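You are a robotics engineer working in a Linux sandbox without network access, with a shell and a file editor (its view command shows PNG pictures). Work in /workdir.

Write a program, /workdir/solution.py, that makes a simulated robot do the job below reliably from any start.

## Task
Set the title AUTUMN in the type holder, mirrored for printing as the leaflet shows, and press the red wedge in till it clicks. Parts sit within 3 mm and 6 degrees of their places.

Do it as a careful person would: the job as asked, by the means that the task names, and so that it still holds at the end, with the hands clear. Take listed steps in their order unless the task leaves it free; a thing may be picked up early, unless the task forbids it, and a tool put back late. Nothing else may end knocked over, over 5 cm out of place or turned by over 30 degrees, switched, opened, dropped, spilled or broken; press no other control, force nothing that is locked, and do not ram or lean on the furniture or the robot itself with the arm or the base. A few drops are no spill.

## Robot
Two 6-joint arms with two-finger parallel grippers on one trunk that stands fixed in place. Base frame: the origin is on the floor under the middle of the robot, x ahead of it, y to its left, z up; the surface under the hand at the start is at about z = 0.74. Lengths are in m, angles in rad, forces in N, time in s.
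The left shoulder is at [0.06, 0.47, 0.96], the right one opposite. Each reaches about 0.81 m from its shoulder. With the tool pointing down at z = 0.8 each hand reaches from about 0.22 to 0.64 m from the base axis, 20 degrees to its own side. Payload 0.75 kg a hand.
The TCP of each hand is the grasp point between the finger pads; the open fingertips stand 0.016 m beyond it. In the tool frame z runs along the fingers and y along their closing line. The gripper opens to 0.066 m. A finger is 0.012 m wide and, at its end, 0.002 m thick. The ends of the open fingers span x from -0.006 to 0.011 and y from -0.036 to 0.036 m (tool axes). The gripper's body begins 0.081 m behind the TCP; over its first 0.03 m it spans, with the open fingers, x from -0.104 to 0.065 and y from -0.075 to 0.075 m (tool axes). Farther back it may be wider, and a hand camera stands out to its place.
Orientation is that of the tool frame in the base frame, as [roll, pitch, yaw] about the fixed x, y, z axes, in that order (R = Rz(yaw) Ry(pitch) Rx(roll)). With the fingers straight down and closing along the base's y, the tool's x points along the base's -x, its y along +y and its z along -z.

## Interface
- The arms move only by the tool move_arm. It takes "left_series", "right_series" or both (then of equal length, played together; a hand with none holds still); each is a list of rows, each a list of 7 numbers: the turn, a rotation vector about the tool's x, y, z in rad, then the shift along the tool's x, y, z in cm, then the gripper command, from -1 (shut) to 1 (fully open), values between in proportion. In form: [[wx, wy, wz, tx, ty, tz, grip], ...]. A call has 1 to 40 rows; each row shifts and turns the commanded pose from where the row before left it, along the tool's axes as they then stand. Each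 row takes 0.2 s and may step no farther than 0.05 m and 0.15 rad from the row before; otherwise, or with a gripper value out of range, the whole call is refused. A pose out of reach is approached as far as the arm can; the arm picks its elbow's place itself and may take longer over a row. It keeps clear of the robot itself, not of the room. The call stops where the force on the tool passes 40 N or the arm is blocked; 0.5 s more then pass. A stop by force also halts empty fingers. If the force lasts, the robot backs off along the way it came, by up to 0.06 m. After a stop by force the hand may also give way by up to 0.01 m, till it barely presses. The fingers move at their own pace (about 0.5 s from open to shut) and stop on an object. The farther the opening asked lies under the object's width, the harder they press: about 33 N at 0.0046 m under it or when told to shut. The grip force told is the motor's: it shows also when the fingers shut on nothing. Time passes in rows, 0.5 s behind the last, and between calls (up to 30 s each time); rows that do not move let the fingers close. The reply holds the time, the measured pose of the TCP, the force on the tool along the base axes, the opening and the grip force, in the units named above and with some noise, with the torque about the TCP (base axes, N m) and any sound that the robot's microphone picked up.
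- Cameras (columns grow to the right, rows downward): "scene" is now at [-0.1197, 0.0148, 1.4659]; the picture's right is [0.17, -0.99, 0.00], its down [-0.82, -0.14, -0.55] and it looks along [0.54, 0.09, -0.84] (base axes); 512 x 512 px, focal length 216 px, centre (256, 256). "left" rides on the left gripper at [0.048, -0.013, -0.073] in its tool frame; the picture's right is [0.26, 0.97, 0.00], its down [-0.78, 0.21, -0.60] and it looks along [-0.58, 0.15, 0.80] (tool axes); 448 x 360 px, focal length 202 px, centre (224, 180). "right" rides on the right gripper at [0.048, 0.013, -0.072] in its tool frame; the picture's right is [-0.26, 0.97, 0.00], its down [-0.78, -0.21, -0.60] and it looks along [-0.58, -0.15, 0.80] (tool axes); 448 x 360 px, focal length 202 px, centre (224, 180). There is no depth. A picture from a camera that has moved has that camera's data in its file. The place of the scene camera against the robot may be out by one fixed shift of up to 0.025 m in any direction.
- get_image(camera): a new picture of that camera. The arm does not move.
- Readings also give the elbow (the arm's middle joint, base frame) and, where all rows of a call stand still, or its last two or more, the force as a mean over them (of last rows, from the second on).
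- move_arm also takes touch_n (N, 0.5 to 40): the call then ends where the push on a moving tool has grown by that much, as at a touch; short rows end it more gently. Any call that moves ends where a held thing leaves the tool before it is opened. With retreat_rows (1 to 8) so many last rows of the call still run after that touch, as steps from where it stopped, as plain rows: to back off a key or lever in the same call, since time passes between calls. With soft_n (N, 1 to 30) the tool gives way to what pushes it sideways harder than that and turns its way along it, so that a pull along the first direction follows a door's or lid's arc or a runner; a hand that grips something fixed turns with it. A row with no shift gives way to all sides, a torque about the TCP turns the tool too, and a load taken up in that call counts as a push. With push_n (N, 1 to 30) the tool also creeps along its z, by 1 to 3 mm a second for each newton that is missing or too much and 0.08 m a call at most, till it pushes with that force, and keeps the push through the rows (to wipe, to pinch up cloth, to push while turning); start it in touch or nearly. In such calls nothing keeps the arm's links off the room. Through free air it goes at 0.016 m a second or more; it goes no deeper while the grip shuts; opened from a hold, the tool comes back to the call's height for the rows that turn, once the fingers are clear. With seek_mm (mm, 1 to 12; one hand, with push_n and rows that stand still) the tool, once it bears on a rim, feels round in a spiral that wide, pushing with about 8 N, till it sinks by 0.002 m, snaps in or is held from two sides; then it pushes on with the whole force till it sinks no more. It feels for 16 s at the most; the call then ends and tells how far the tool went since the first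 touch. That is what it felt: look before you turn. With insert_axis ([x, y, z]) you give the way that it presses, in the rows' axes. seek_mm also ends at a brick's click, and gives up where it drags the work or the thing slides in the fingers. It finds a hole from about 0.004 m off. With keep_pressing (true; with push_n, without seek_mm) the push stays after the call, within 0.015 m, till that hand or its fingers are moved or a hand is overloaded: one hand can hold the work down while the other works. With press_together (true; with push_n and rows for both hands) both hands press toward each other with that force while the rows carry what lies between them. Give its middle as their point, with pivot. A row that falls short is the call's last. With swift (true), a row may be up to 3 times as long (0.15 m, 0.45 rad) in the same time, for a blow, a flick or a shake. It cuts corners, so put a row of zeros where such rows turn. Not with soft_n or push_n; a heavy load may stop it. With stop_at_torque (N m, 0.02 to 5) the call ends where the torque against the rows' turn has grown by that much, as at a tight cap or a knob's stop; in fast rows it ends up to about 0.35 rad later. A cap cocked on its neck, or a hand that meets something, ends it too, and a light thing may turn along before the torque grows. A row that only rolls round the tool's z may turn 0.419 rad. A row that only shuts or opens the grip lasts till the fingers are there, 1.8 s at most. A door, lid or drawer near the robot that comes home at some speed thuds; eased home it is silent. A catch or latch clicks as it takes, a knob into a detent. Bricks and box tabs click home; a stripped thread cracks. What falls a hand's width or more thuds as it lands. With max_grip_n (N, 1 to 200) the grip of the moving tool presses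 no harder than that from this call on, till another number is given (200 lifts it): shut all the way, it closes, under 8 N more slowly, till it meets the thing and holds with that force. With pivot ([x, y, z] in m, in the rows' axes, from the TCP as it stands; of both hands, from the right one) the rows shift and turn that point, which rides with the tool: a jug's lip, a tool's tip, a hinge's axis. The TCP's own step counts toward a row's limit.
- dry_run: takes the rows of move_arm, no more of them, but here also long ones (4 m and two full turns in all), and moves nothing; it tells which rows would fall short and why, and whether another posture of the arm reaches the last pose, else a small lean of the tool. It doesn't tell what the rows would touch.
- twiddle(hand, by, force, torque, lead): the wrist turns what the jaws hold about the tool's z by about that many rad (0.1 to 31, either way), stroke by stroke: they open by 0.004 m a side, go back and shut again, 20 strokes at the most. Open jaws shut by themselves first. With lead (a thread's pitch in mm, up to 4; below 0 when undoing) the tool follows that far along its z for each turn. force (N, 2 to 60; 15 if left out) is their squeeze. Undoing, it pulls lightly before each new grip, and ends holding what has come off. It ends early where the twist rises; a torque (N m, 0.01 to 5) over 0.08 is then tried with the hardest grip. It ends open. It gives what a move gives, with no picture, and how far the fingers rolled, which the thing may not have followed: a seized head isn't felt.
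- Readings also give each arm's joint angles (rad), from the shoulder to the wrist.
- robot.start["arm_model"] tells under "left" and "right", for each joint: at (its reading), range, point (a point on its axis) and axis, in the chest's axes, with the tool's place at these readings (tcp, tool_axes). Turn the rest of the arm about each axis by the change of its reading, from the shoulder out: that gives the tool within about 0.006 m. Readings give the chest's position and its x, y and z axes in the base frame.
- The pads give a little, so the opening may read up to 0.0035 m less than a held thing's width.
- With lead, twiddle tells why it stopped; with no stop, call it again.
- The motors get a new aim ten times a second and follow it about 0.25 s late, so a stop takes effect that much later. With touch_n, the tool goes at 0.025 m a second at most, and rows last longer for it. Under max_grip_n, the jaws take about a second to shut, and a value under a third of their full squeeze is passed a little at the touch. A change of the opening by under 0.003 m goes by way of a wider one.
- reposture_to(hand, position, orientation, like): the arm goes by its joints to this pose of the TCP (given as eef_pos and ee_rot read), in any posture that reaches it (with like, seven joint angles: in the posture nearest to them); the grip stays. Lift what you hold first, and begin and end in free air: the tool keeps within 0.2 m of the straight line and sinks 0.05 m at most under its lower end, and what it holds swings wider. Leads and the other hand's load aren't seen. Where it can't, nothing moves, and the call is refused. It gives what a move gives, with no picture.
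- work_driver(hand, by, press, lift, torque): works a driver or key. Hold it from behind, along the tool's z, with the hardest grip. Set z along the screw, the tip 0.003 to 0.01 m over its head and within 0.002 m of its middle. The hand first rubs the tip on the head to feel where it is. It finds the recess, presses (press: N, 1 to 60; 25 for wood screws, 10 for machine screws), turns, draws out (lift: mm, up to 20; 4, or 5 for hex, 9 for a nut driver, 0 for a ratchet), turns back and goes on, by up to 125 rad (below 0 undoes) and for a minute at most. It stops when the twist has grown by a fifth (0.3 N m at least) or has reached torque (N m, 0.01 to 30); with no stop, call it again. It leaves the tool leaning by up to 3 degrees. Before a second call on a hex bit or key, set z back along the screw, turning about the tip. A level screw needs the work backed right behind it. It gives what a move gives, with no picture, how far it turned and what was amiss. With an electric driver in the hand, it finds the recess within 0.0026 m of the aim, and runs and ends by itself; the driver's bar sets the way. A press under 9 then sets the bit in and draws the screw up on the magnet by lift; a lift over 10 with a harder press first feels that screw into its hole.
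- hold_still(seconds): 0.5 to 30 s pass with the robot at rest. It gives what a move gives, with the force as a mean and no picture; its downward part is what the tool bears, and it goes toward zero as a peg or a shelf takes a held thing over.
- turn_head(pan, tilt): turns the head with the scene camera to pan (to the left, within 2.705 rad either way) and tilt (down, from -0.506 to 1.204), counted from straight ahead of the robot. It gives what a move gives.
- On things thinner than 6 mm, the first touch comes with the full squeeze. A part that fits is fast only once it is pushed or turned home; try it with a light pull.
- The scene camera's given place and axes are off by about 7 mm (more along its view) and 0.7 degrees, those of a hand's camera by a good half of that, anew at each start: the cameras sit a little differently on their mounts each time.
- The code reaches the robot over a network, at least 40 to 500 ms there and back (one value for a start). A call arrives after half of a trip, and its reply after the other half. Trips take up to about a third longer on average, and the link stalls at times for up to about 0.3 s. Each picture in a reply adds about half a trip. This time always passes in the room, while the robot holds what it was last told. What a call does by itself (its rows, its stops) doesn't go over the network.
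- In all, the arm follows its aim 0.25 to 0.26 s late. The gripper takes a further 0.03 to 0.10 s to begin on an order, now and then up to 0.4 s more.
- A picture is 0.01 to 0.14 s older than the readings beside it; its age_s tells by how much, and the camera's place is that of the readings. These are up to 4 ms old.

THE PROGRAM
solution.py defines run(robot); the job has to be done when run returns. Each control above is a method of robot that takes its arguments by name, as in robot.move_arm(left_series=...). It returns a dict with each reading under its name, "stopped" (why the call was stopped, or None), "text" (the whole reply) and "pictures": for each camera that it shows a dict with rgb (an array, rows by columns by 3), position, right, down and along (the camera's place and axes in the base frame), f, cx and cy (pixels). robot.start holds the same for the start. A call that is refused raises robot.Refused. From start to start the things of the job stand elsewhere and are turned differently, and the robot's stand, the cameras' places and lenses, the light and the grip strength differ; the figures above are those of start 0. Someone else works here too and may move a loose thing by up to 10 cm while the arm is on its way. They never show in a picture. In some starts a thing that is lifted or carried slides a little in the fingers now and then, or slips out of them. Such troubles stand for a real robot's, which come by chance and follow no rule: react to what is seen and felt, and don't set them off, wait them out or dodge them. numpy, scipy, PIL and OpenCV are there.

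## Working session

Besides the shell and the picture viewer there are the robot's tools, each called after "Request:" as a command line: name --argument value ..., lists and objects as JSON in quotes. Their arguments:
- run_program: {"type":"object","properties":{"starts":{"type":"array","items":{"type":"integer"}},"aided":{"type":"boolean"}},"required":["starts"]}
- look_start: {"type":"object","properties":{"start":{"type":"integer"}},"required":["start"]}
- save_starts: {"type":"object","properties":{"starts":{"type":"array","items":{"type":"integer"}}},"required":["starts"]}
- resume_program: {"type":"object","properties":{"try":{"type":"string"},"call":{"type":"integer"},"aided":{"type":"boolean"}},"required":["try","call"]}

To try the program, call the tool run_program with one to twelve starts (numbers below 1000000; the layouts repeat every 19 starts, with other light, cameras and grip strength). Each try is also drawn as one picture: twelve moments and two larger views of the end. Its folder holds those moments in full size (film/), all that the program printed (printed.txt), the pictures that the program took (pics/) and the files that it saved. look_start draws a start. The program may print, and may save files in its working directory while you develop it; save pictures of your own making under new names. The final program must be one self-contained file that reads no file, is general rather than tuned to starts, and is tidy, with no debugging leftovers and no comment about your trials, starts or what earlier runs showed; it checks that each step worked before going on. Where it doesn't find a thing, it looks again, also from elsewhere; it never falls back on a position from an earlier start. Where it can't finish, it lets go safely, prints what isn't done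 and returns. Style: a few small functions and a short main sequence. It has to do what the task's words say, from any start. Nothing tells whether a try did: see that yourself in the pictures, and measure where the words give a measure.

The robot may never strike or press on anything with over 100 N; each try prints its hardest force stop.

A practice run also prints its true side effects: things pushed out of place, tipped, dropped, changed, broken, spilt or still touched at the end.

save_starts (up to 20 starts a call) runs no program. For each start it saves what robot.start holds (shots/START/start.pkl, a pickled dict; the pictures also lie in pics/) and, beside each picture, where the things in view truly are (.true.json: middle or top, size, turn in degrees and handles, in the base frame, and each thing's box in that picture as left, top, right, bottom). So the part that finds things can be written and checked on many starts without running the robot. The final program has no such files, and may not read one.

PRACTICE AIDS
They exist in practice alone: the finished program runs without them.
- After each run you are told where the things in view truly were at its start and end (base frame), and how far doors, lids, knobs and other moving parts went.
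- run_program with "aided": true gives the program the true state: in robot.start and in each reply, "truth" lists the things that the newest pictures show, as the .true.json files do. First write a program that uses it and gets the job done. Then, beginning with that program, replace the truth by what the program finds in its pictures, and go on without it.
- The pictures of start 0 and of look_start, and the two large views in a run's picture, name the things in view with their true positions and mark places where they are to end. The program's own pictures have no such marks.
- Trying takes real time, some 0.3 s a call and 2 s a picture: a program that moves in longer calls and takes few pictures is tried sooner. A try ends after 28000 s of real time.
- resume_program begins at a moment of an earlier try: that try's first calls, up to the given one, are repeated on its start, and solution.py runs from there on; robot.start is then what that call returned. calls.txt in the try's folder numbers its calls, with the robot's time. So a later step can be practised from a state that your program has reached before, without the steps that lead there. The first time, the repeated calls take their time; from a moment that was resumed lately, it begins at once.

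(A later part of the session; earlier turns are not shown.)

```bash
cd /workdir; cat src/p7*.py src/p8*.py
```

```text
# ---------------------------------------------------------------- free space

MAP_CORNER, MAP_SIZE = np.array([0.0, -0.7]), (1400, 800)    # cells of 1 mm; rows run along y
CLUTTER_HEIGHT, LEAFLET_SLOPE = 0.075, np.tan(26 * DEG)
ROBOT_FRONT, ROBOT_HEIGHT = 0.2, 0.095                       # the plate that the robot stands on


def cells(points):
    """Column and row on the table's map."""
    return np.clip(np.round((points[..., :2] - MAP_CORNER) / MM).astype(np.int32), 0, np.array(MAP_SIZE[::-1]) - 1)


def at(table_map, points):
    column, row = cells(np.asarray(points)).T
    return table_map[row, column]


def onto_table(view, camera, image):
    """An image laid onto the table's map; zero where the camera doesn't see the table."""
    to_camera = inv(camera) @ np.array([[MM, 0, MAP_CORNER[0]], [0, MM, MAP_CORNER[1]], [0, 0, TABLE], [0, 0, 1]])
    lens = np.array([[view.focal, 0, view.centre[0]], [0, view.focal, view.centre[1]], [0, 0, 1]])
    laid = cv2.warpPerspective(image.astype(np.float32), lens @ to_camera[:3], MAP_SIZE[::-1], flags=cv2.WARP_INVERSE_MAP | cv2.INTER_LINEAR)
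    depth = to_camera[2, 0] * np.arange(MAP_SIZE[1]) + to_camera[2, 1] * np.arange(MAP_SIZE[0])[:, None] + to_camera[2, 2]
    return laid * ((depth > 0.03) & (depth < 0.5))


class Table:
    """Maps of the table: where it was seen bare, where there is room for a part, and how high the leaflet stands."""

    def __init__(self):
        self.bare, self.roomy = np.zeros((2, *MAP_SIZE), np.uint8)
        self.leaflet = np.zeros(MAP_SIZE, np.float32)

    def find_leaflet(self, shots, holder):
        """Finds the line behind the holder that best parts the grey table from the cream paper."""
        column, row = cells(holder)
        cream = np.full(MAP_SIZE, 0.05)
        for view, camera in shots:
            bare, warmth = onto_table(view, camera, view.bare) > 0.9, onto_table(view, camera, view.warmth)
            grey = warmth[:, :column + 30][bare[:, :column + 30]]
            if len(grey) > 1000:
                cream += bare * np.clip((warmth - np.median(grey)) / 0.022 - 1, -1, 1)
        behind = cream[:, column + 260::-1].cumsum(1)[:, ::-1]
        lines, rows = grid(column + np.arange(30, 230), np.arange(-0.1, 0.105, 0.01)), np.arange(-130, 131, 2)
        foot, slant = lines[behind[row + rows, np.round(lines[:, :1] + lines[:, 1:] * rows).astype(int)].sum(1).argmax()]
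        beyond = np.arange(MAP_SIZE[1]) - foot - slant * (np.arange(MAP_SIZE[0])[:, None] - row)
        self.leaflet = np.maximum(beyond * MM / LEAFLET_SLOPE, 0).astype(np.float32)

    def add(self, view, camera, things, known):
        """Enters what a picture shows. Known things, and the pixels that they cover, count as bare table."""
        laid = (onto_table(view, camera, view.bare) > 0.5).astype(np.uint8)
        for thing in things:
            draw_hull(laid, apply(thing.pose(), thing.shape.corners), 1, 8)
        self.bare |= laid | (onto_table(view, camera, known) > 0.5)
        self.roomy |= (cv2.distanceTransform(laid, cv2.DIST_L2, 3) > 24) & (self.leaflet == 0)

    def clutter(self):
        """Where something unknown stands."""
        extent = np.zeros_like(self.bare)
        if self.roomy.any():
            cv2.fillConvexPoly(extent, cv2.convexHull(cv2.findNonZero(self.roomy[::4, ::4].copy())) * 4, 1)
        return cv2.morphologyEx(extent & ~self.bare, cv2.MORPH_OPEN, np.ones((13, 13)))

    def heights(self, things):
        """A map of how high things stand over the table."""
        heights = np.zeros(MAP_SIZE, np.float32)
        heights[:, :round(ROBOT_FRONT / MM)] = ROBOT_HEIGHT
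        for corners in sorted((corners for thing in things for corners in thing.solids()), key=lambda corners: corners[:, 2].max()):
            draw_hull(heights, corners, corners[:, 2].max() - TABLE, 2)
        return np.maximum(np.maximum(heights, self.leaflet), cv2.dilate(self.clutter(), np.ones((17, 17))) * np.float32(CLUTTER_HEIGHT))


def draw_hull(table_map, points, value, margin):
    hull = cv2.convexHull(cells(points))
    cv2.fillConvexPoly(table_map, hull, value)
    cv2.polylines(table_map, [hull], True, value, 2 * margin)


FINGER_SECTIONS = [(16, -3.5, 7.5, 3), (8, -6, 9, 6.5), (0, -9, 11, 10), (-12, -13, 13, 15), (-30, -19, 17, 25), (-55, -28, 24, 40)]
FINGER = np.vstack([grid(np.linspace(back, front, 4), (0, thick), [z]) for z, back, front, thick in FINGER_SECTIONS])
HAND_BODY = MM * np.vstack([grid((-30, 0, 30), np.linspace(-75, 75, 9), (-81, -111)),      # the fingers' rail
                            grid((45, 68), (-30, 0, 30), (-70, -111)),                     # the camera
                            grid([-104], (-24, 0, 24), (-92, -115)), grid([-65], (-24, 0, 24), [-81]),
                            grid((-40, 40), (-45, 45), (-150, -200, -240))])               # the wrist


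def hand_points(opening, tips=True):
    """Points on the hand's outside, in the tool's frame."""
    finger = FINGER if tips else FINGER[FINGER[:, 2] < -20]
    return np.vstack([HAND_BODY] + [finger_points(finger, opening, s) * MM for s in (-1, 1)])


def clearance(heights, T, points):
    """How high these points of the tool stay over whatever is under them."""
    points = apply(T, points)
    return (points[:, 2] - TABLE - at(heights, points)).min()


# ---------------------------------------------------------------- getting about and looking

def up(height):
    return pose((0, 0, height))


def pointing(position, turn, lean):
    """The tool pointing down, turned about the vertical; a positive lean swings its tip toward the camera's side."""
    return pose(position) @ yaw(turn) @ pitch(np.pi + lean)


HOVER = 0.032
STEEP, SLANT = (0, -0.064, 0.147), (0, -0.015, 0.165)    # where a camera has the point that it looks at
PARKING = {side: pointing((0.27, -0.36 * s, TABLE + 0.22), 0, 0) for side, s in SIGN.items()}


def travel(world, arm, target, opening=None):
    """Takes a hand to a pose by the lowest way that is clear, with the other hand parked."""
    for other in world.arms:
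        if other is not arm and not other.parked and target is not PARKING[arm.side]:
            park(world, other)
    world.active, arm.parked = arm, False
    heights, points = world.heights(), hand_points(max(arm.opening, opening or 0))
    for thing in world.held(arm):
        points = np.vstack([points, apply(thing.local(), thing.shape.corners)])
    ways = []
    for rise in (0, 0.015, 0.03, 0.05, 0.08, 0.12, 0.17):
        over, back = up(min(rise, 0.03)), pose((-0.3 * max(rise - 0.03, 0), 0, rise))
        way = [arm.angles(T) for T in (over @ arm.pose(), back @ arm.pose(), back @ target, over @ target, target)]
        room = min(clearance(heights, arm.pose(q), points) for q in np.linspace(*way[1:3], int(norm(way[2] - way[1]) / 0.03) + 2))
        if rise == 0 or min(arm.reserve(back @ arm.pose()), arm.reserve(back @ target)) > -0.02:
            ways.append((min(room, 0.012) - rise / 100, way))
        if room > 0.012:
            break
    if opening and not world.held(arm):
        arm.grip = min(opening / 0.033 - 1, 1.0)
    arm.follow(max(ways, key=lambda entry: entry[0])[1])


def lift(arm, height=HOVER):
    arm.follow([arm.angles(up(height) @ arm.pose())], pace=0.015)


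def park(world, arm):
    travel(world, arm, PARKING[arm.side])
    arm.parked = True


def look_at(world, point, vary=0, side=None):
    """Takes a picture of a point from above, from the handiest place (vary > 0 gives others), or aslant from a given side."""
    heights, choices = world.heights(), []
    turns, leans, aim = (range(0, 360, 30), (0, 15, 30), STEEP) if side is None else ((side - 25, side, side + 25), (0, -10), SLANT)
    for arm, turn, lean in itertools.product(world.arms, turns, leans):
        T = pointing((0, 0, 0), turn * DEG, lean * DEG)
        T[:3, 3] = np.r_[point[:2], TABLE] - apply(T @ arm.mount(), aim)
        overhang = apply(T, (0, 0, -HAND))[0] - point[0]
        if arm.reserve(T) > 0.05 and clearance(heights, T, hand_points(0.066)) > 0.025 and (overhang < 0 or side is not None):
            choices.append((norm(arm.angles(T) - arm.q) + 2 * (arm is not world.active), arm, T))
    if choices:
        _, arm, T = sorted(choices, key=lambda choice: choice[0])[4 * vary % len(choices)]
        travel(world, arm, T, 0.066)
        return world.look(arm)


Shot = namedtuple("Shot", "view arm q opening")


def overview(world, arm, vary):
    """Takes pictures of one half of the table from well above it."""
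    shots, s = [], SIGN[arm.side]
    for x, turn, lean, opening in ((0.3, -10, 3, 0.066), (0.37, 10, -8, 0.05), (0.41, -5, -22, 0.066)):
        place = (x - 0.015 * vary, -s * (0.13 - 0.03 * vary), TABLE + 0.19 + 0.03 * (vary % 2))
        travel(world, arm, pointing(place, s * (turn + 15 * vary) * DEG, lean * DEG), opening)
        shots.append(Shot(world.photo(arm), arm, arm.q, arm.opening))
    # The fingers are the one thing that is dark in the same place in both wide-open pictures.
    both = copy.copy(shots[0].view)
    both.rgb = np.maximum(shots[0].view.rgb, shots[-1].view.rgb)
    world.measure_fingers(both, arm)
    return shots


def replay(world, shots):
    """Gives each shot's view and arm, with the arm taken as standing where it then stood."""
    for view, arm, q, opening in shots + [Shot(None, arm, arm.q, arm.opening) for arm in world.arms]:
        arm.stand(q)
        arm.opening = opening
        if view:
            yield view, arm


def survey(world):
    """Finds afresh the holder, the leaflet behind it, the parts, and whatever else stands on the table."""
    shots = [shot for arm in sorted(world.arms, key=lambda arm: arm is not world.active) for shot in overview(world, arm, world.setbacks % 3)]
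    world.forget()
    for view, arm in replay(world, shots):
        world.mask_fingers(view, arm)
        world.level(view, arm)
    if not any([world.find_holder(view, arm) for view, arm in replay(world, shots)]):
        raise Setback("the holder isn't to be seen")
    world.anchor()
    world.table.find_leaflet([(view, arm.camera()) for view, arm in replay(world, shots)], world.holder.pose()[:3, 3])
    for view, arm in replay(world, shots):
        world.study(view, arm)


def find_stray(world, view, kind, place):
    """If a picture shows a part that has fallen over or lies on the holder, looks at it from all sides to learn how it lies."""
    shape, sights, guesses = SHAPES[kind], [world.sight(view, world.active)], world.stray_guesses(view, world.active, kind, place)
    if not guesses:
        return
    place = apply(guesses[0], shape.corners.mean(0))
    for side in (0, 90, 180, 270):
        if view := look_at(world, place, side=side):
            sights.append(world.sight(view, world.active))
            guesses += world.stray_guesses(view, world.active, kind, place)
    score, T = which_way_up(sights, shape, guesses)
    if score > 6 and all(norm(other.pose()[:2, 3] - place[:2]) > 0.02 for other in world.loose()):
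        part = Thing(world.belief, kind, T)
        part.put(T, spread(3, 4))
        part.clarity = CLEAR
        world.parts.append(part)
        look_at(world, place)


def search(world, kind):
    """Looks closely where a part was last, and at whatever is unread or was read from afar, till one more such part is found."""
    places = [] if world.last_place is None else [world.last_place, world.holder.pose()[:3, 3]]
    places += [MAP_CORNER + middle * MM for middle, area in blobs(world.table.clutter()) if area < 2500]
    places += [part.pose()[:2, 3] for part in sorted(world.loose(), key=lambda part: part.clarity) if part.clarity < 1000]
    known = len(world.loose(kind))
    for place in places:
        view = look_at(world, place, world.setbacks)
        if view and len(world.loose(kind)) <= known:
            find_stray(world, view, kind, place)
        if len(world.loose(kind)) > known:
            return
    raise Setback(f"the {kind} isn't to be seen")
```

```bash
cd /workdir; cat src/p9*.py
```

```text
# ---------------------------------------------------------------- grips and plans

ROW = [*TITLE, "wedge"]
SLOTS = np.array([STOP - sum(WIDTH[kind] + 0.25 for kind in ROW[:n + 1]) + WIDTH[ROW[n]] / 2 for n in range(len(TITLE))] + [7.5 - STOP]) * MM
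TIPS, TIP_HEIGHT = [(-0.003, 0, 0.016), (0.007, 0, 0.016)], 0.0115
LEANS = (0, 10, -10, 20, -20, 25, -25, 30, -30, 35, -35, 40, -40)

# tool: the tool's pose in the part's frame. width: what the fingers close on.
Grip = namedtuple("Grip", "arm tool opening width")


def grips(world, kind, turns=(0, 180)):
    """The ways to hold a part by its upper half. Narrow parts are held off their middle, clear of their neighbour in the row."""
    for arm, turn, lean, play in itertools.product(world.arms, turns, LEANS, (16, 9)):
        tool, width = pointing((0, 0, 0), turn * DEG, lean * DEG), WIDTH[kind] if turn % 180 else DEPTH
        tool[:3, 3] = -apply(tool, PAD)
        tool[0, 3] -= np.clip(12.5 - WIDTH[kind] / 2, 0, 4) * MM * (turn % 180 == 0)
        tool[2, 3] += TIP_HEIGHT - apply(tool, TIPS)[:, 2].min()
        yield Grip(arm, tool, (width + play) * MM, width * MM)


def stray_grips(world, kind):
    """The ways to hold a part from any side, also over an edge, as is needed to turn it over."""
    middle, size = SHAPES[kind].corners.mean(0), np.ptp(SHAPES[kind].corners, axis=0)
    for arm, turn, lean in itertools.product(world.arms, QUARTER_TURNS, (0, 22, 45, 68)):
        tool = turn @ pitch(lean * DEG)
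        tool[:3, 3] = middle - 0.24 * size * tool[:3, 2] - apply(tool, PAD)
        width = abs(size @ tool[:3, 1])
        yield Grip(arm, tool, width + 0.012, width)


def ease(heights, grip, T, tips=True):
    """Up to 1 where a grip has reach and room to spare with the part at this pose; below 0 where it has none."""
    tool = T @ grip.tool
    reach = min(grip.arm.reserve(tool), grip.arm.reserve(up(HOVER) @ tool)) / 0.15
    return reach if reach < 0 else min(reach, clearance(heights, tool, hand_points(grip.opening, tips)) / 0.01, 1)


def merit(world, grip, *eases):
    """Ranks grips by their tightest spot. Better are upright and wide-open ones, a steep view, the hand at work, and untried ones."""
    bonus = -0.5 * (1 + grip.tool[2, 2]) + 10 * (grip.opening - grip.width) + min(grip.tool[2, 0] + 0.17, 0) + 0.05 * (grip.arm is world.active)
    return min(eases) * np.exp(bonus) * 0.7 ** sum(np.abs(tool - grip.tool).max() < 0.2 for tool in grip.arm.tried)


def slot_pose(world, x, z=FLOOR * MM, y=0):
    return world.holder.pose() @ pose((x, y, z))


def setting_ease(world, heights, grip, index):
    """The ease of a grip at a slot; less where the fingers lean over the row."""
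    fitting = abs(grip.tool[1, 1]) > 0.9 and apply(grip.tool, TIPS)[:, 2].min() > TIP_HEIGHT - 0.001
    return fitting * ease(heights, grip, slot_pose(world, SLOTS[index]), False) * (1 + 0.6 * min(grip.tool[0, 2], 0))


def setting_grips(world, index):
    """The grips with which a part can go into its slot, each with its ease there."""
    heights = world.heights()
    eases = [(setting_ease(world, heights, grip, index), grip) for grip in grips(world, ROW[index])]
    if max(value for value, _ in eases) <= 0:
        raise Setback(f"no hand reaches the place of the {ROW[index]}")
    return [(value, grip) for value, grip in eases if value > 0]


def free_spots(world, heights):
    """Places to put a part down, apart from each other; those first that both hands reach."""
    spots, chosen = grid(np.arange(0.26, 0.52, 0.015), np.arange(-0.25, 0.25, 0.015), [TABLE]), []
    room = at(cv2.distanceTransform((heights == 0).astype(np.uint8), cv2.DIST_L2, 3), spots)
    for n in np.argsort(norm(spots[:, :2] - (0.35, 0), axis=1) - 3 * MM * np.minimum(room, 48)):
        if at(world.table.roomy, spots[n]) and room[n] > 28 and all(norm(spots[n] - spot) > 0.025 for spot in chosen):
            chosen.append(spots[n])
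    return chosen[:20]


def relays(world, part, face, taking, onward):
    """Plans (merit, taking grip, pose) to lay a part on a free spot on one of its faces, where an onward grip can take it."""
    heights, lying = world.heights(but=part), up(-apply(face, part.shape.corners)[:, 2].min()) @ face
    taking, onward = (sorted(((value, grip) for value, grip in ways if value > 0 and (face @ grip.tool)[2, 2] < -0.6),
                             key=lambda way: -merit(world, way[1], way[0]))[:6] for ways in (taking, onward))
    for spot, turn in itertools.product(free_spots(world, heights) if taking else [], np.arange(0, 360, 30) * DEG):
        T = pose(spot) @ yaw(turn) @ lying
        after = max([merit(world, grip, value, ease(heights, grip, T)) for value, grip in onward] + [0.001])
        effort = norm(gap(part.pose(), T) * (0.5, 0.5, 0.5, 0.01, 0.01, 0.01))
        for value, grip in taking:
            yield merit(world, grip, value, ease(heights, grip, T)) * after * np.exp(-effort), grip, T


def plan_relay(world, part, taking, setting):
    """The best way to stand a part where a setting grip can take it, or else to lay it where it can be stood up."""
    plans = [plan for plan in relays(world, part, FACES[0], taking, setting) if plan[0] > 0]
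    if not plans:
        righting = [(1, grip) for grip in stray_grips(world, part.kind) if grip.tool[2, 2] < -0.6]
        plans = [plan for face in FACES[1:] for plan in relays(world, part, face, taking, righting) if plan[0] > 0]
    return max(plans, key=lambda plan: plan[0], default=(0, None, None))


def plan(world, kind, setting):
    """Chooses a part and a grip: one that can set it, or else one that can bring it to a better spot. Strays come first."""
    parts, plans = [part for part in world.loose(kind) if part.is_stray()] or world.loose(kind), []
    for part in parts:
        heights = world.heights(but=part)
        for flip in (np.eye(4), yaw(np.pi))[:1 + (kind == "wedge")]:
            plans += [(merit(world, grip, value, ease(heights, grip, part.pose() @ flip)), part, flip, grip) for value, grip in setting]
    if max(plan[0] for plan in plans) < 0.5 * max(merit(world, grip, value) for value, grip in setting):
        for part in parts:
            heights, ways = world.heights(but=part), stray_grips(world, kind) if part.is_stray() else grips(world, kind, (0, 90, 180, 270))
            value, grip, _ = plan_relay(world, part, [(ease(heights, grip, part.pose()), grip) for grip in ways], setting)
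            plans.append((value / 2, part, np.eye(4), grip))
    value, part, flip, grip = max(plans, key=lambda plan: plan[0])
    if value <= 0:
        raise Setback(f"no hand can take the {kind}")
    part.base = part.base @ flip
    return part, grip


# ---------------------------------------------------------------- handling

FINE, ROUGH = spread((1.5, 0.4, 1.2), (1, 1.5, 0.6)), spread(1.2, 1.5)


def pick(world, part, grip):
    """Looks at a part from just over it and again between the fingers, then takes it, unless it has proved to lie otherwise."""
    arm, kind, world.last_place = grip.arm, part.kind, part.pose()[:3, 3]
    arm.tried.append(grip.tool)
    travel(world, arm, up(HOVER) @ part.pose() @ grip.tool, grip.opening)
    for height in (HOVER, 0):
        expected = part.pose()
        world.look(arm)
        if part not in world.parts or height and not part.seen:
            raise Setback(f"the {kind} isn't where it was")
        if (part.kind != kind or np.any(np.abs(gap(expected, part.pose())) > spread(10, 15))
                or height and ease(world.heights(but=part), grip, part.pose()) < 0):
            return lift(arm, HOVER - height)
        if height:
            arm.settle(up(0.02) @ part.pose(), inv(grip.tool), spread(2.5, 3))
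        arm.settle(part.pose(), inv(grip.tool), ROUGH * (1.5 if height else 1))
    arm.set_opening(0)
    if abs(arm.opening + 0.0015 - grip.width) > 0.004:
        arm.set_opening(grip.opening)
        raise Setback(f"the fingers didn't close on the {kind}")
    part.grip, part.steady, part.taken_from = grip, True, part.pose()
    hold(arm, part, inv(arm.pose()) @ part.pose())


def watch(world, part, slide=1.0):
    """Measures how the held part sits in the fingers: it is steady if it shows there, neither turned nor slid aside."""
    world.belief.blur(part.own, IN_HAND * (1, 0.2, 1, 0.2, 1, 0.2) * slide)
    world.look(part.parent)
    part.steady = part.seen and np.all(np.abs(gap(inv(part.grip.tool), part.local())) < spread((5, 5, 9), 15))


def carry(world, part, T):
    travel(world, part.parent, T @ inv(part.local()))
    watch(world, part)


def release(part, opening):
    """Opens the fingers and lifts them off the part."""
    arm = part.parent
    part.put(part.pose(), spread(1, 1))
    arm.set_opening(opening)
    lift(arm)


def put_down(world, part, setting=()):
    """Puts the held part on a free spot, from where one of the setting grips can take it; failing that, back where it was."""
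    arm, grip = part.parent, part.grip._replace(tool=inv(part.local()))
    value, _, spot = plan_relay(world, part, [(1, grip)], setting)
    spot = spot if value else part.taken_from
    carry(world, part, up(HOVER + 0.004) @ spot)
    if value and ease(world.heights(), grip, spot) < 0:
        return
    level = part.local() @ inv(spot) @ pose(spot[:3, 3])
    arm.settle(up(0.007) @ pose(spot[:3, 3]), level, spread(3, 1.5))
    arm.settle(pose(spot[:3, 3]), level, spread((3, 3, 1), (1.5, 1.5, 3)), 3)
    release(part, grip.opening)
    part.put(spot, spread((3, 3, 0.1), (0.1, 0.1, 4)))


def check_entry(world, part):
    world.belief.blur(world.holder.own, spread((0.3, 0.3, 0), (0, 0, 0.2)))
    watch(world, part, 0.3)
    if not part.steady or not any(thing.seen for thing in world.row() + [world.holder]):
        raise Setback(f"the {part.kind} and the holder don't both show where they should")


def enter(world, part, x):
    """Lowers the held part between the rails; where it lands on one, tries again a little to the side."""
    arm, side = part.parent, 0
    arm.settle(slot_pose(world, x, 0.042), part.local(), spread(2, 2))
    check_entry(world, part)
    for aside in (0, 0.4, 0.8, 0, -0.5, 1.2, -1):
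        arm.settle(slot_pose(world, x, (RAIL_TOP + 4) * MM, side * aside * MM), part.local(), FINE * 1.5)
        check_entry(world, part)
        arm.settle(slot_pose(world, x, (RAIL_TOP + 2) * MM, side * aside * MM), part.local(), FINE)
        sag = arm.sag
        arm.settle(slot_pose(world, x, (RAIL_TOP - 4) * MM, side * aside * MM), part.local(), FINE * 1.5, 3)
        check_entry(world, part)
        _, y, z = gap(world.holder.pose(), part.pose())[:3]
        if z < (RAIL_TOP - 2) * MM:
            return sag
        side = side or -np.sign(y)
    raise Setback(f"the {part.kind} doesn't go between the rails")


def row_end(world):
    """Where the row ends along the holder."""
    return min([STOP * MM] + [part.local()[0, 3] - WIDTH[part.kind] * MM / 2 for part in world.row()])


def set_part(world, part, index):
    """Brings the held part over the holder; from there puts it in clear of the row, slides it up to it and lets go."""
    arm, half, is_block = part.parent, WIDTH[part.kind] * MM / 2, part.kind != "wedge"
    x = max(row_end(world) - half - 0.007, (row_end(world) - STOP * MM) / 2)
    if norm(gap(slot_pose(world, x, 0.053), part.pose())[:3]) > 0.018:
        return carry(world, part, slot_pose(world, x, 0.053))
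    sag = enter(world, part, x)
    x = SLOTS[index]
    arm.settle(slot_pose(world, x, (FLOOR + 2 - is_block) * MM), part.local(), spread((0.7, 1.2, 1.5), 1.5), 5)
    arm.relax(sag)
    x = gap(world.holder.pose(), part.pose())[0]
    release(part, 0.04)
    part.put(pose((x, 0, FLOOR * MM)), spread(1, 1), world.holder)
    world.row_checked = False


def poke(world, start, end):
    """Moves the shut fingertips by steps from one point (x, z) of the holder to another, till it clicks or the force grows."""
    heights, way = world.heights(), np.subtract(end, start) / norm(np.subtract(end, start))
    ways = [grip._replace(tool=up(-TIP_HEIGHT) @ grip.tool, opening=0) for grip in grips(world, "wedge", (90, 270))]
    grip = max(ways, key=lambda grip: merit(world, grip, ease(heights, grip, slot_pose(world, *end), False)))
    arm, tip, latched = grip.arm, inv(grip.tool), world.latched()
    arm.tried.append(grip.tool)
    travel(world, arm, slot_pose(world, start[0], 0.06) @ grip.tool, 0.04)
    world.look(arm)
    if not any(thing.seen for thing in world.row() + [world.holder]):
        raise Setback("the holder doesn't show where it should")
    arm.set_opening(0)
    arm.settle(slot_pose(world, start[0], 0.045), tip, ROUGH)
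    arm.settle(slot_pose(world, *start), tip, ROUGH)
    sag = arm.sag
    for _ in range(16):
        left = (end - gap(world.holder.pose(), arm.pose() @ tip)[[0, 2]]) @ way
        if left > 0.5 * MM and arm.force[2] < 25 and world.latched() == latched:
            arm.settle(slot_pose(world, *(end - way * max(left - 0.003, 0))), tip, spread((0.4, 2, 0.4), 2), 1, 25)
    arm.relax(sag)
    lift(arm)
    world.row_checked = False


def press_down(world, part):
    """Presses on a block's face, or on the wedge till it clicks."""
    x, top = (SLOTS[-1] - MM, WEDGE_HIGH - 4) if part.kind == "wedge" else (part.local()[0, 3], TYPE_HIGH)
    poke(world, (x, 0.045), (x, (FLOOR + top - 1) * MM))


def look_at_row(world):
    """Measures the row from above, from up to three places. Gives the parts that don't show."""
    unseen = world.row()
    world.belief.blur(world.holder.own, spread((1.5, 1.5, 0), (0, 0, 0.7)))
    for vary in range(3):
        for part in unseen:
            if part.kind == "wedge":
                part.put(pose((SLOTS[-1], 0, FLOOR * MM)), spread((1, 0.7, 1.5), 2), world.holder)
            else:
                part.put(part.local(), spread((2, 0.7, 1), 2) * (1 + vary), world.holder)
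        if unseen and look_at(world, np.mean([part.pose()[:3, 3] for part in unseen], axis=0), vary):
            unseen = [part for part in unseen if not part.seen]
    return unseen


def check_row(world):
    """Presses down what stands proud or doesn't show, and pushes up what has stayed behind.
    If pressing doesn't seat the last part, it no longer counts as set."""
    unseen, row = look_at_row(world), world.row()
    for part in row[:len(TITLE) if world.latched() else None]:
        miss = gap(pose((0, 0, (FLOOR + (part.kind == "wedge")) * MM)), part.local())
        if part in unseen or miss[2] > 2.5 * MM or norm(miss[3:]) > 7 * DEG:
            if part.presses >= 2 and part is row[-1]:
                part.presses = 0
                return part.put(part.pose(), spread(3, 4))
            part.presses += 1
            return press_down(world, part)
    if 0 < len(row) <= len(TITLE):
        home = SLOTS[len(row) - 1] - WIDTH[row[-1].kind] * MM / 2
        if row_end(world) < home - 0.003:
            return poke(world, (row_end(world) - 0.01, 0.031), (home - 0.004, 0.031))
    world.row_checked = True


# ---------------------------------------------------------------- the job

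def advance(world):
    """Does the next thing: checks the row, presses the wedge, or finds, takes, moves or sets the part for the first empty slot."""
    index, held = len(world.row()), world.held()
    if not held and not world.row_checked:
        return check_row(world)
    if index == len(ROW):
        return press_down(world, world.row()[-1])
    kind, setting = ROW[index], setting_grips(world, index)
    if not held and len(world.loose(kind)) < ROW[index:].count(kind):
        return search(world, kind)
    if not held:
        return pick(world, *plan(world, kind, setting))
    if held[0].steady and setting_ease(world, world.heights(), held[0].grip, index) > 0.4 * max(value for value, _ in setting):
        return set_part(world, held[0], index)
    put_down(world, held[0], setting)


def recover(world):
    """Lifts the hand. A part that has left the fingers is forgotten, and one that is loose in them is put down."""
    world.row_checked = False
    for part in world.held():
        if part.parent.opening < part.grip.width - 0.006:
            world.last_place = part.pose()[:3, 3]
            world.parts.remove(part)
    lift(world.active)
    for part in world.held():
        if not part.steady:
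            put_down(world, part)


def is_done(world):
    return len(world.row()) == len(ROW) and world.latched() and world.row_checked


def work(world):
    """Goes on till the job is done or has long been stuck. After a setback it looks over the whole table anew."""
    furthest, stuck, fresh = 0, 0, False
    while not is_done(world) and stuck < 70:
        try:
            if not fresh:
                if world.setbacks:
                    recover(world)
                survey(world)
                for part in world.held():
                    part.steady = False
            fresh = True
            advance(world)
        except Setback as trouble:
            print(f"Setback: {trouble}.")
            fresh, world.setbacks, stuck = False, world.setbacks + 1, stuck + 4
        stuck += 1
        if len(world.row()) > furthest:
            furthest, stuck = len(world.row()), 0
            for arm in world.arms:
                arm.tried.clear()


def withdraw(world):
    """Puts down what is still held and takes the hands clear."""
    for _ in range(4):
        with contextlib.suppress(Setback):
            for part in world.held():
                put_down(world, part)
            if not world.held():
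                park(world, world.active)
                return


def report(world):
    missing = ROW[len(world.row()):]
    if is_done(world):
        print(f"{TITLE} is set and the wedge has clicked in.")
    elif missing:
        print(f"Not done: still to be set: {', '.join(missing)}; the wedge isn't pressed in.")
    else:
        print("Not done: " + ("the row doesn't show as seated." if world.latched() else "the wedge hasn't clicked in."))


def run(robot):
    world = World(robot)
    work(world)
    withdraw(world)
    report(world)
```

```bash
cd /workdir; cat dev/debug.py dev/m_drop.py dev/ed.py dev/tr.py dev/tr2.py; ls runs | tail -20
```

```text
# ======================================================== development only
import pickle, time, os, traceback
np.set_printoptions(suppress=True, linewidth=200, precision=3)
import builtins
TRACE=open('trace.txt','w')
def print(*a,**k):
    builtins.print(*a,file=TRACE,flush=True)
    t=' '.join(map(str,a))
    if not t.startswith((' ','>','left joints','right joints')): builtins.print(t[-400:])
def draw(w,arm,view,rgb,s=2):
    o=cv2.resize(np.ascontiguousarray((255*(rgb/255.)**0.7).astype(np.uint8)),None,fx=s,fy=s,interpolation=cv2.INTER_CUBIC)
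    c,_=cv2.findContours(cv2.resize(view.free,None,fx=s,fy=s,interpolation=0),cv2.RETR_LIST,cv2.CHAIN_APPROX_SIMPLE); cv2.drawContours(o,c,-1,(0,0,255),1)
    for t in w.things():
        T=inv(arm.camera())@t.pose()
        e,ol=visible_edges(view,t.shape,T,w.blockers(arm,t),t.parent is not arm)
        for p in view.project(apply(T,e[:,:2].mean(1))): cv2.circle(o,tuple(int(x) for x in ((p+.5)*s-.5)*16),16,(0,255,0) if t.seen else (255,0,255),-1,cv2.LINE_AA,4)
        if len(e):
            p=view.project(T[:3,3])*s; f=DBG['fits'].get(id(t))
            cv2.putText(o,t.kind+(' %.2f'%f.matched if f else ''),(int(np.clip(p[0],0,800))+20,int(np.clip(p[1],40,700))-20),0,0.6,(255,255,0),2)
    return o
DBG=dict(n=0,calls=0,fits={},truth=None,log=[])
def mmdeg(g): return '['+' '.join('%.1f'%x for x in g/spread(1,1))+']'
def snapshot(w):
    return pickle.dumps(dict(x=w.belief.x,P=w.belief.P.astype(np.float64),active=w.active and w.active.side,
        arms=[{k:v for k,v in vars(a).items() if k not in('belief','robot','reply','sounds')} for a in w.arms],
        things=[dict({k:v for k,v in vars(t).items() if k not in('belief','parent','grip')},grip=getattr(t,'grip',None) and (t.grip.arm.side,*t.grip[1:]),parent=t.parent and (t.parent.side if isinstance(t.parent,Arm) else 'holder')) for t in w.things()]))
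_vinit=View.__init__
def vinit(v,pic): _vinit(v,pic); v.pic=pic; v.fits={}; v.call=DBG['calls']; v.truth=DBG['truth']; DBG['view']=v
View.__init__=vinit
_winit=World.__init__
def winit(w,r): _winit(w,r); DBG['world']=w
World.__init__=winit
_bf=best_fit
def best_fit(*a,**k): DBG['last']=_bf(*a,**k); return DBG['last']
_fo=World.follow
def fo(w,view,arm,t):
    DBG['last']=None; DBG['view']=view; r=_fo(w,view,arm,t)
    if DBG['last'] is not None: view.fits[id(t)]=DBG['last']
    return r
World.follow=fo
_ab=World.absorb
def ab(w,arm,t,fit): DBG['view'].fits[id(t)]=fit; return _ab(w,arm,t,fit)
World.absorb=ab
_mf=World.mask_fingers
def mf(w,v,arm): DBG['view']=v; _mf(w,v,arm)
World.mask_fingers=mf
_study=World.study
def study(w,view,arm):
    n=DBG['n']; DBG['n']+=1; t0=time.time(); pic=view.pic; DBG['view']=view; view.tool=arm.pose(); view.before=snapshot(w)
    DBG['log'].append(dict(n=n,call=view.call,side=arm.side,before=view.before,truth=view.truth,png=cv2.imencode('.png',pic['rgb'])[1],f=pic['f'],cx=pic['cx'],cy=pic['cy']))
    _study(w,view,arm); F=DBG['fits']=view.fits
    print('  look',n,'call',view.call,arm.side[0],'%.1fs'%(time.time()-t0),' '.join('%s%s%.2f/%d'%(t.kind,'+' if t.seen else '-',F[id(t)].matched,F[id(t)].count) for t in w.things() if id(t) in F and F[id(t)].count),'jump',mmdeg(gap(view.tool,arm.pose())),
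        *['| held in holder '+mmdeg(gap(w.holder.pose(),t.pose()))+' in hand '+mmdeg(w.belief.x[t.own]) for t in w.held(arm) if w.holder and norm(t.pose()[:2,3]-w.holder.pose()[:2,3])<0.09])
    cv2.imwrite('v%03d.jpg'%n,draw(w,arm,view,pic['rgb'])[...,::-1],[cv2.IMWRITE_JPEG_QUALITY,88])
World.study=study
class Spy:
    def __init__(s,r): s.r=r; s.start=r.start; s.Refused=r.Refused
    def __getattr__(s,name):
        def f(**kw):
            out=getattr(s.r,name)(**kw); DBG['calls']+=1
            if out.get('truth'): DBG['truth']=out['truth']
            odd=[l for l in out.get('text','').split('\n') if not l.startswith(('left_','right_','left j','right j','time_s','chest','head pan')) and name!='get_image']
            if out.get('stopped') or odd: print('!! call',DBG['calls'],str(odd)[:200])
            return out
        return f
_cr=check_row
def check_row(w):
    n=DBG['n']; _cr(w)
    print('  row',w.row_checked,*['%s%s'%(p.kind[0],mmdeg(gap(np.eye(4),p.local()))) for p in w.row()])
_fih=World.find_in_hand
def fih(w,view,arm,p):
    T=p.local(); _fih(w,view,arm,p); print('!! find_in_hand look',DBG['n']-1,p.kind,p.seen,mmdeg(gap(T,p.local())))
World.find_in_hand=fih
_rs=World.stray_guesses
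def rs(w,view,arm,kind,place):
    out=_rs(w,view,arm,kind,place); print('  strays look',DBG['n']-1,kind,len(out)); return out
World.stray_guesses=rs
_ww=which_way_up
def which_way_up(*a):
    s,T=_ww(*a); print('  way up %.1f at %s up %s z %s'%(s,T[:3,3],T[2,:3].round(2),T[:3,2].round(2))); return s,T
_settle=Arm.settle
def settle(a,target,point=np.eye(4),*k,**kw):
    c=DBG['calls']; e0=gap(target,a.pose()@point); r=_settle(a,target,point,*k,**kw)
    if VERBOSE: print('    settle',DBG['calls']-c,'' if np.abs(gap(target,a.pose()@point)/k[0]).max()<1 else 'FAIL','from',mmdeg(e0),'to',mmdeg(gap(target,a.pose()@point)),'F',a.force)
    return r
Arm.settle=settle
_follow=Arm.follow
def follow(a,path,*k,**kw):
    q0,a0=a.q,a.aim; _follow(a,path,*k,**kw)
    DBG['moves'].append((DBG['calls'],a.side,q0,path,a.q,a0,a.aim,a.sag.copy()))
    if VERBOSE>1: print('      follow ask',((path[-1]-q0)*1e3).round(1),'miss',((a.q-path[-1])*1e3).round(1),'play',((a.aim-a.q-a.sag)*1e3).round().astype(int))
Arm.follow=follow
DBG['moves']=[]
VERBOSE=2
def traced(name):
    f=globals().get(name)
    if f is None: return
    def g(*a,**k):
        print('>',name,'call',DBG['calls'],*[np.array(x)*1e3 if type(x) is tuple else x.kind if isinstance(x,Thing) else ('%s lean %d open %d'%(x.arm.side,round(np.degrees(np.arcsin(x.tool[2,0]))),x.opening*1e3)) if type(x).__name__=='Grip' else x if isinstance(x,str) else x[:3,3] if getattr(x,'shape',None)==(4,4) else '' for x in a])
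        try: return f(*a,**k)
        except Setback as e:
            print('  SETBACK in',name,':',e); raise
    globals()[name]=g
for _n in('survey','search','pick','put_down','set_part','poke','press_down','carry','recover','find_stray','withdraw','look_at','plan','press_wedge','check_row'): traced(_n)
def dreport(w):
    for t in w.things():
        T=t.pose(); print('  ',t.kind,T[:3,3],'yaw %.1f'%np.degrees(np.arctan2(T[1,0],T[0,0])),'clar %d'%t.clarity,'in holder '+mmdeg(gap(np.eye(4),t.local())) if t.parent and t.parent is w.holder else '')
    for a in w.arms:
        e=w.belief.x[a.cols]; print(' ',a.side,'joints',(e[:6]/DEG).round(1),'base',mmdeg(e[6:12]),'tool',mmdeg(e[12:18]),'mount',mmdeg(w.belief.x[a.mount_cols]))
_run=run
def run(robot):
    t0=time.time()
    try: _run(Spy(robot))
    except Exception: print('CRASH',traceback.format_exc())
    w=DBG.get('world')
    if w:
        dreport(w); m=np.dstack([np.clip(w.heights()*3000,0,255),w.table.roomy*60,np.clip(w.heights()*3000,0,255)]).astype(np.uint8)
        cv2.imwrite('map.png',np.ascontiguousarray(m[200:1200,150:750].transpose(1,0,2)[::-1,::-1]))
        pickle.dump(dict(log=DBG['log'],table=dict(leaflet=w.table.leaflet.astype(np.float16),roomy=w.table.roomy,bare=w.table.bare),moves=DBG['moves'],end=snapshot(w)),open('log.pkl','wb'))
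    print('latched',w.latched(),'row',''.join(p.kind[0] for p in w.row()),'done: calls',DBG['calls'],'looks',DBG['n'],'real %.0fs'%(time.time()-t0))


# ======================================================== development: lets parts fall on purpose to try the recovery
_carry=carry; DROPS=dict(done=set(),rng=None)
def carry(world,part,T):
    arm=part.parent; index=len(world.row())
    if DROPS['rng'] is None: DROPS['rng']=np.random.default_rng(int(abs(world.robot.start['left_eef_pos'][0])*1e5))
    rng=DROPS['rng']
    if index in DROPS['done'] or index not in (0,2,3,5,6): return _carry(world,part,T)
    DROPS['done'].add(index)
    over_holder=norm(T[:2,3]-world.holder.pose()[:2,3])<0.085 and rng.random()<0.5
    if not over_holder:
        value,_,spot=plan_relay(world,part,[(1,part.grip)],[])
        T=up(0.045)@spot
        best=None
        for ang in rng.permutation([-55,-45,45,55]):
            T2=T@pose((0,0,0.012))@pitch(ang*DEG)@pose((0,0,-0.012)); tool=T2@inv(part.local())
            if arm.reserve(tool)>0.05 and clearance(world.heights(),tool,hand_points(0.05))>0.01: best=T2; break
        T=best if best is not None else T
    else:
        T=T@pose(np.r_[rng.normal(0,0.005,2),0])@yaw(rng.normal(0,10)*DEG)
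    travel(world,arm,T@inv(part.local()))
    print('DROP',part.kind,'holder' if over_holder else 'table')
    arm.set_opening(0.05); lift(arm,0.01); arm.set_opening(0)
    raise Setback('let fall')
def sub(f,a,b):
    f='/workdir/src/'+[x for x in __import__('os').listdir('/workdir/src') if x.startswith(f)][0] if f[0]=='p' else f
    s=open(f).read(); assert s.count(a)>=1,(f,a); open(f,'w').write(s.replace(a,b))
def cut(f,a,b,new):
    f='/workdir/src/'+[x for x in __import__('os').listdir('/workdir/src') if x.startswith(f)][0] if f[0]=='p' else f
    s=open(f).read(); i=s.index(a); j=s.index(b,i) if b else len(s); open(f,'w').write(s[:i]+new+s[j:])
# tr.py run [from_look to_look] : trace with truth (in holder frame) of the parts near the holder at each look
exec(open('/workdir/dev/rep.py').read())
import re
run=sys.argv[1]; a,b=(int(x) for x in sys.argv[2:4]); L=loadlog(run); on=a==0
def truth_line(e):
    tr=e['truth'] or []; h=[t for t in tr if t['name']=='type holder']
    if not h: return ''
    H=pose((*h[0]['centre'][:2],0.74))@yaw(h[0]['yaw']*DEG); s=''
    for t in tr:
        if 'block' in t['name'] or 'wedge' in t['name']:
            p=apply(inv(H),t['centre'])*1e3; k='w' if 'wedge' in t['name'] else t['name'][7].upper()
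            if abs(p[0])<110 and abs(p[1])<30 or p[2]>16 or t.get('tilt',0)>3: s+=' %s(%.0f %.0f %.0f y%.0f t%.0f)'%(k,p[0],p[1],p[2]-(9.75 if k=='w' else 11.5),(t['yaw']-h[0]['yaw']+180)%360-180,t.get('tilt',0))
    return s
for l in open(f'runs/{run}/trace.txt'):
    m=re.match(r'  look (\d+)',l)
    if m:
        n=int(m[1]); on=a<=n<=b
    if on and 'follow ask' not in l:
        l=re.sub(r' \d+\.\ds',' ',l.rstrip()); l=re.sub(r' \w+-[01]\.\d\d/1?\d(?= )','',l)
        print(l[:260])
        if m: print('        TRUE',truth_line(L['log'][n]))
# tr2.py run : compact sequence of steps
import sys,re
for run in sys.argv[1:]:
    s=''
    for l in open(f'/workdir/runs/{run}/trace.txt'):
        w=l.split()
        if l.startswith('> '): s+=' '+w[1]+(':'+w[4] if len(w)>4 and w[4][0].isalpha() else '')
        elif l.startswith('  look '): last=w[1]; s+='' 
        elif l.startswith(('Setback','DROP','CRASH')): s+=f' <<{l.strip()[:60]} @{last}>>'
        elif 'heard' in l: s+=' {'+re.search(r'heard: (\w+)',l)[1]+'}'
    s=re.sub(r'set_part:(\w+) carry:\w+ set_part:\w+',r'SET:\1',s); s=re.sub(r'put_down:(\w+) carry:\w+',r'PUT:\1',s); s=re.sub(r' plan:\w+','',s); s=s.replace('check_row look_at','chk').replace(' look_at','.').replace('Setback: ','').replace('recover survey','RS')
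    print('==',run,s[:2500])
018_start4
018_start7
018_start8
018_start9
019_start1022
019_start147768
019_start18998
019_start3
019_start380001
019_start4025
019_start57037
019_start767678
019_start9
020_start3
020_start380001
020_start767678
021_start1022
021_start3
021_start380001
021_start767678
```

```bash
cd /workdir; ls runs/021_start767678 | head -8; python dev/tr.py 021_start767678 480 495 | cut -c1-260
```

```text
calls.txt
film
film.png
log.pkl
map.png
pics
printed.txt
solution.py
```

```bash
cd /workdir; grep -n "look 13[2-5] " runs/021_start767678/trace.txt | cut -c1-80; awk '/look 133 /{f=1} f{print} /look 135 /{exit}' runs/021_start767678/trace.txt | cut -c1-220 | head -50; echo; grep -n "call 2[12][0-9]" runs/021_start767678/trace.txt | cut -c1-150
```

```text
691:  look 132 call 473 r 0.1s N+0.97/86 W+0.84/61 jump [0.0 -0.0 0.2 0.0 0.0 -0
696:  look 133 call 477 r 0.3s U+0.91/30 A+0.65/47 N+0.95/81 W+0.94/40 holder+1.
708:  look 134 call 487 l 0.2s W+0.91/92 jump [-0.3 -0.3 1.1 0.0 0.1 0.1]
721:  look 135 call 490 l 0.6s U+0.73/48 A+1.00/14 T+0.81/32 M+0.66/86 U+0.70/50
  look 133 call 477 r 0.3s U+0.91/30 A+0.65/47 N+0.95/81 W+0.94/40 holder+1.00/46 jump [1.8 0.0 2.1 0.1 -0.1 -0.1]
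      follow ask [  6.6  51.2   0.  -21.8 -38.8  18.5] miss [ 0.3  1.8  9.2  3.2 -2.7  5.9] play [ 2 12  0 -1 -1  2]
      follow ask [  0.    0.  -12.4  -4.    3.4  -4.3] miss [ 1.2  3.9 -6.5 -2.7  0.3 -1. ] play [ 1  8 -3 -1  1 -1]
    settle 2  from [-0.3 1.2 27.1 1.3 0.3 0.1] to [0.9 1.1 -0.2 -0.0 -0.2 0.2] F [-6.7 -6.8 -0.1]
      follow ask [  0.    0.   25.1   0.  -31.4   3.8] miss [-0.8  0.  -4.8 -0.1  5.5 -3.8] play [ 2  8  3 -1 -1  5]
      follow ask [ 0.   0.   5.1  1.4 -6.3  2.4] miss [-0.2  0.   2.1 -0.6 -2.9 -2.7] play [ 2  8  3  2 -1  8]
    settle 2  from [0.9 1.1 6.8 -0.0 -0.2 0.2] to [-0.4 -0.6 -0.5 0.4 -0.5 0.2] F [4.4 3.1 6.7]
      follow ask [  0.1 -56.4  -8.5   1.1  64.9  -2.4] miss [ 0.7  1.2  4.4  0.1 -7.   1.7] play [  1 -12 -13   1   1  -3]
> plan call 483  N 
> pick call 483  N left lean 40 open 46
      follow ask [ -302.8 -1113.   1014.9    32.3    81.1 -1888.4] miss [ -8.8 -14.8   9.3   4.8   1.9 -11.4] play [ -2 -12   4   1   1  -1]
      follow ask [  426.7  1371.1 -1316.3   619.1  -479.2  1655. ] miss [ 55.3  -3.2  35.8  54.9  33.7 -42.5] play [ 2 12 -4  2 -2  2]
  look 134 call 487 l 0.2s W+0.91/92 jump [-0.3 -0.3 1.1 0.0 0.1 0.1]
  SETBACK in pick : the N isn't where it was
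Setback: the N isn't where it was.
> recover call 487 
      follow ask [  0.  -58.    2.9 -34.7  42.3  49.6] miss [ -0.5  -0.4  14.3  12.1 -13.5  -9.5] play [  3 -12   4  -2   2   2]
> survey call 488 
      follow ask [  146.5  -578.1   494.3  -658.3   519.9 -1330.2] miss [  0.4 -21.4   7.8 -83.  -38.  126.2] play [  2 -12   4  -1   2  -1]
      follow ask [ -95.4   31.1  -16.1    7.4 -136.4 -547. ] miss [-0.8 -0.4  4.3 -1.9  1.4 -0.3] play [-2 12 -4  3 -2 -1]
      follow ask [  -4.8  -34.8   96.  -202.8 -252.2  365. ] miss [ -1.7  10.5 -19.8  -8.9   8.3  15.6] play [ -2 -12   4  -2  -2   1]
      follow ask [-482.3 -722.4  744.1  254.8  299.1 -185.9] miss [-49.1  14.2 -39.3  22.4  -1.1 -84.4] play [ -2 -12   4   1   2  -2]
      follow ask [ 579.9  759.5 -840.3   30.1  125.2  223.3] miss [ 13.5   5.6   8.4 -11.1   3.8  11.6] play [ 2 12 -3  2  2  2]
      follow ask [-107.1    1.8  -15.3  -66.4 -177.8 -431.7] miss [-7.   3.6 -3.7  3.8 -0.9 -1.3] play [-2  8 -3 -2 -2 -2]
      follow ask [   1.3  -40.   105.9 -205.5 -250.8  361.3] miss [  1.5   4.4  -5.1  10.4   4.8 -13.1] play [  0 -12   4  -1  -2   1]
  look 135 call 490 l 0.6s U+0.73/48 A+1.00/14 T+0.81/32 M+0.66/86 U+0.70/50 V+0.98/61 W+1.00/25 holder+0.98/110 jump [-0.1 -0.4 -0.2 0.0 0.3 0.1]

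323:  look 66 call 211 l 0.2s U-1.00/11 A+0.80/13 T+0.86/26 holder+0.93/103 jump [-2.2 0.6 1.2 -0.5 -0.7 -0.0]
332:  look 67 call 218 l 0.1s U+1.00/14 A+0.91/19 T+0.94/31 holder+0.87/104 jump [0.4 0.4 0.2 -0.1 -0.1 -0.1]
334:!! call 220 ["left hand out of reach, approached as far as the arm can: row 1 (row 1: the arm can't take that pose from this posture; short by 0.0
337:> recover call 220 
339:> survey call 221 
347:  look 68 call 224 l 0.5s U+0.78/59 A+0.81/48 W+0.92/89 V+0.98/62 N+0.94/61 holder+0.90/187 jump [-0.2 -0.2 -0.2 0.1 0.1 -0.1]
348:  look 69 call 226 l 0.3s U+0.86/59 A+0.74/48 W+0.97/62 U+0.98/76 V+0.91/62 wedge+1.00/25 holder+0.96/165 jump [0.2 0.2 0.2 -0.0 -0.1 0.1]
349:  look 70 call 228 l 0.5s U+0.91/26 W+0.98/69 U+1.00/76 V+0.87/62 N+1.00/86 M+0.92/98 wedge-1.00/7 holder+0.94/156 jump [0.2 -0.2 0.4 0.0 0.1 -0.0
```

```bash
cd /workdir; cat dev/rep.py; sed -n 318,338p runs/021_start767678/trace.txt | cut -c1-220; sed -n 480,492p runs/021_start767678/calls.txt | cut -c1-250
```

```text
# replay of new-format logs
exec(open('/workdir/dev/lib.py').read())
import json
def loadlog(run): return pickle.load(open(f'/workdir/runs/{run}/log.pkl','rb'))
START={'left_eef_pos':[0.27,0.1,1.07],'left_ee_rot':[3.129,0,3.138],'left_grip_width':0.066,'right_eef_pos':[0.27,-0.1,1.07],'right_ee_rot':[3.129,0,3.138],'right_grip_width':0.066,'left_wrist_force':[0,0,0],'right_wrist_force':[0,0,0]}
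def restore(b,L=None):
    s=pickle.loads(b); w=World(FakeRobot(START)); w.belief.x,w.belief.P=s['x'].copy(),s['P'].copy()
    for a,d in zip(w.arms,s['arms']): vars(a).update(d)
    ts=[]; w.active=s.get('active') and w.arms[s['active']=='right']
    for d in s['things']:
        t=Thing.__new__(Thing); vars(t).update(d); t.belief=w.belief; ts.append(t)
        if t.kind=='holder': w.holder=t
        else: w.parts.append(t)
    for t in ts:
        if getattr(t,'grip',None): t.grip=Grip(w.arms[t.grip[0]=='right'],*t.grip[1:])
        t.parent={None:None,'holder':w.holder,'left':w.arms[0],'right':w.arms[1]}[t.parent]
    if L is not None and 'table' in L: vars(w.table).update(leaflet=L['table']['leaflet'].astype(np.float32),roomy=L['table']['roomy'].copy(),bare=L['table']['bare'].copy())
    return w
def pic(e): return dict(rgb=cv2.imdecode(e['png'],1),f=e['f'],cx=e['cx'],cy=e['cy'])
def armof(w,e): return w.arms[e['side']=='right']
      follow ask [-19.8 -50.5  87.7  22.8 -38.7 -43.1] miss [-2.   0.6 -4.3  2.4  7.5  0.4] play [ -2 -12   4   1  -1  -2]
  look 65 call 208 l 0.7s U+0.89/60 A+0.72/14 N+0.97/50 V+1.00/62 U-1.00/18 T+0.86/57 holder+0.91/149 jump [-0.3 -0.3 -0.1 0.1 -0.1 0.0]
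> plan call 208  T 
> pick call 208  T left lean 0 open 32
      follow ask [  186.1   107.8  -125.8 -1000.    -59.9 -4459.4] miss [  0.5 -14.1  16.   -6.8  -9.6   1.2] play [ 2 12 -3 -2 -2  2]
  look 66 call 211 l 0.2s U-1.00/11 A+0.80/13 T+0.86/26 holder+0.93/103 jump [-2.2 0.6 1.2 -0.5 -0.7 -0.0]
      follow ask [ -6.1  37.3 -26.    7.3   0.    0. ] miss [ 5.6 -3.6 -4.8  7.4 -0.1 -5.3] play [-8 12 -3  1 -1  7]
      follow ask [-5.7  5.1  0.   0.   4.1 -3.8] miss [ 6.5 -3.3 -1.7 -4.7 -3.1  0.3] play [-14  15  -2   6   5  -2]
      follow ask [-6.1  4.1  0.   4.9  5.3  0. ] miss [ 6.5 -3.2 -1.2 -7.  -4.3  2.3] play [-21  19  -1  13   9  -4]
      follow ask [-6.8  3.4  0.  11.   5.2 -6.9] miss [ 6.5 -3.4 -0.1 -7.6 -4.9 -3.2] play [-27  22   0  21  14  -2]
      follow ask [-6.5  3.5  0.   7.6  5.   3.2] miss [  5.3   1.  -14.2  10.9  11.7  -6.2] play [-32  21  14   2   2   8]
      follow ask [-6.1  0.   9.9  0.  -7.9 -4.8] miss [  5.1  -0.7  -6.9   4.1  -0.7 -15.1] play [-37  22  21  -3  -2  -1]
    settle 6 FAIL from [13.1 7.9 -5.2 -0.3 -1.0 -1.0] to [2.4 0.5 -5.0 -0.7 -0.8 -0.1] F [-4.7  0.3 13.3]
    settle 0 FAIL from [17.0 13.7 -8.7 -0.7 -0.8 -0.1] to [17.0 13.7 -8.7 -0.7 -0.8 -0.1] F [-4.7  0.3 13.3]
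  look 67 call 218 l 0.1s U+1.00/14 A+0.91/19 T+0.94/31 holder+0.87/104 jump [0.4 0.4 0.2 -0.1 -0.1 -0.1]
    settle 0 FAIL from [17.4 13.6 -9.1 -0.4 -1.2 -0.5] to [17.4 13.6 -9.1 -0.4 -1.2 -0.5] F [-4.7  0.3 13.3]
!! call 220 ["left hand out of reach, approached as far as the arm can: row 1 (row 1: the arm can't take that pose from this posture; short by 0.0 m and 0.052 rad)"]
  SETBACK in pick : the left arm was stopped: out of reach
Setback: the left arm was stopped: out of reach.
> recover call 220 
      follow ask [ -0.  -58.    2.3  50.2  43.6 -61.1] miss [-23.5  10.9 100.5 -89.5 -92.2  91. ] play [ -2 -12   4  91  94 -93]
480 1261.0 s move_arm
481 1262.1 s move_arm
482 1263.3 s move_arm
483 1265.4 s move_arm
484 1273.1 s move_arm
485 1282.0 s move_arm
486 1283.7 s move_arm
487 1284.0 s get_image
488 1286.4 s move_arm
489 1292.9 s move_arm
490 1293.3 s get_image
491 1295.9 s move_arm
492 1296.3 s get_image
```

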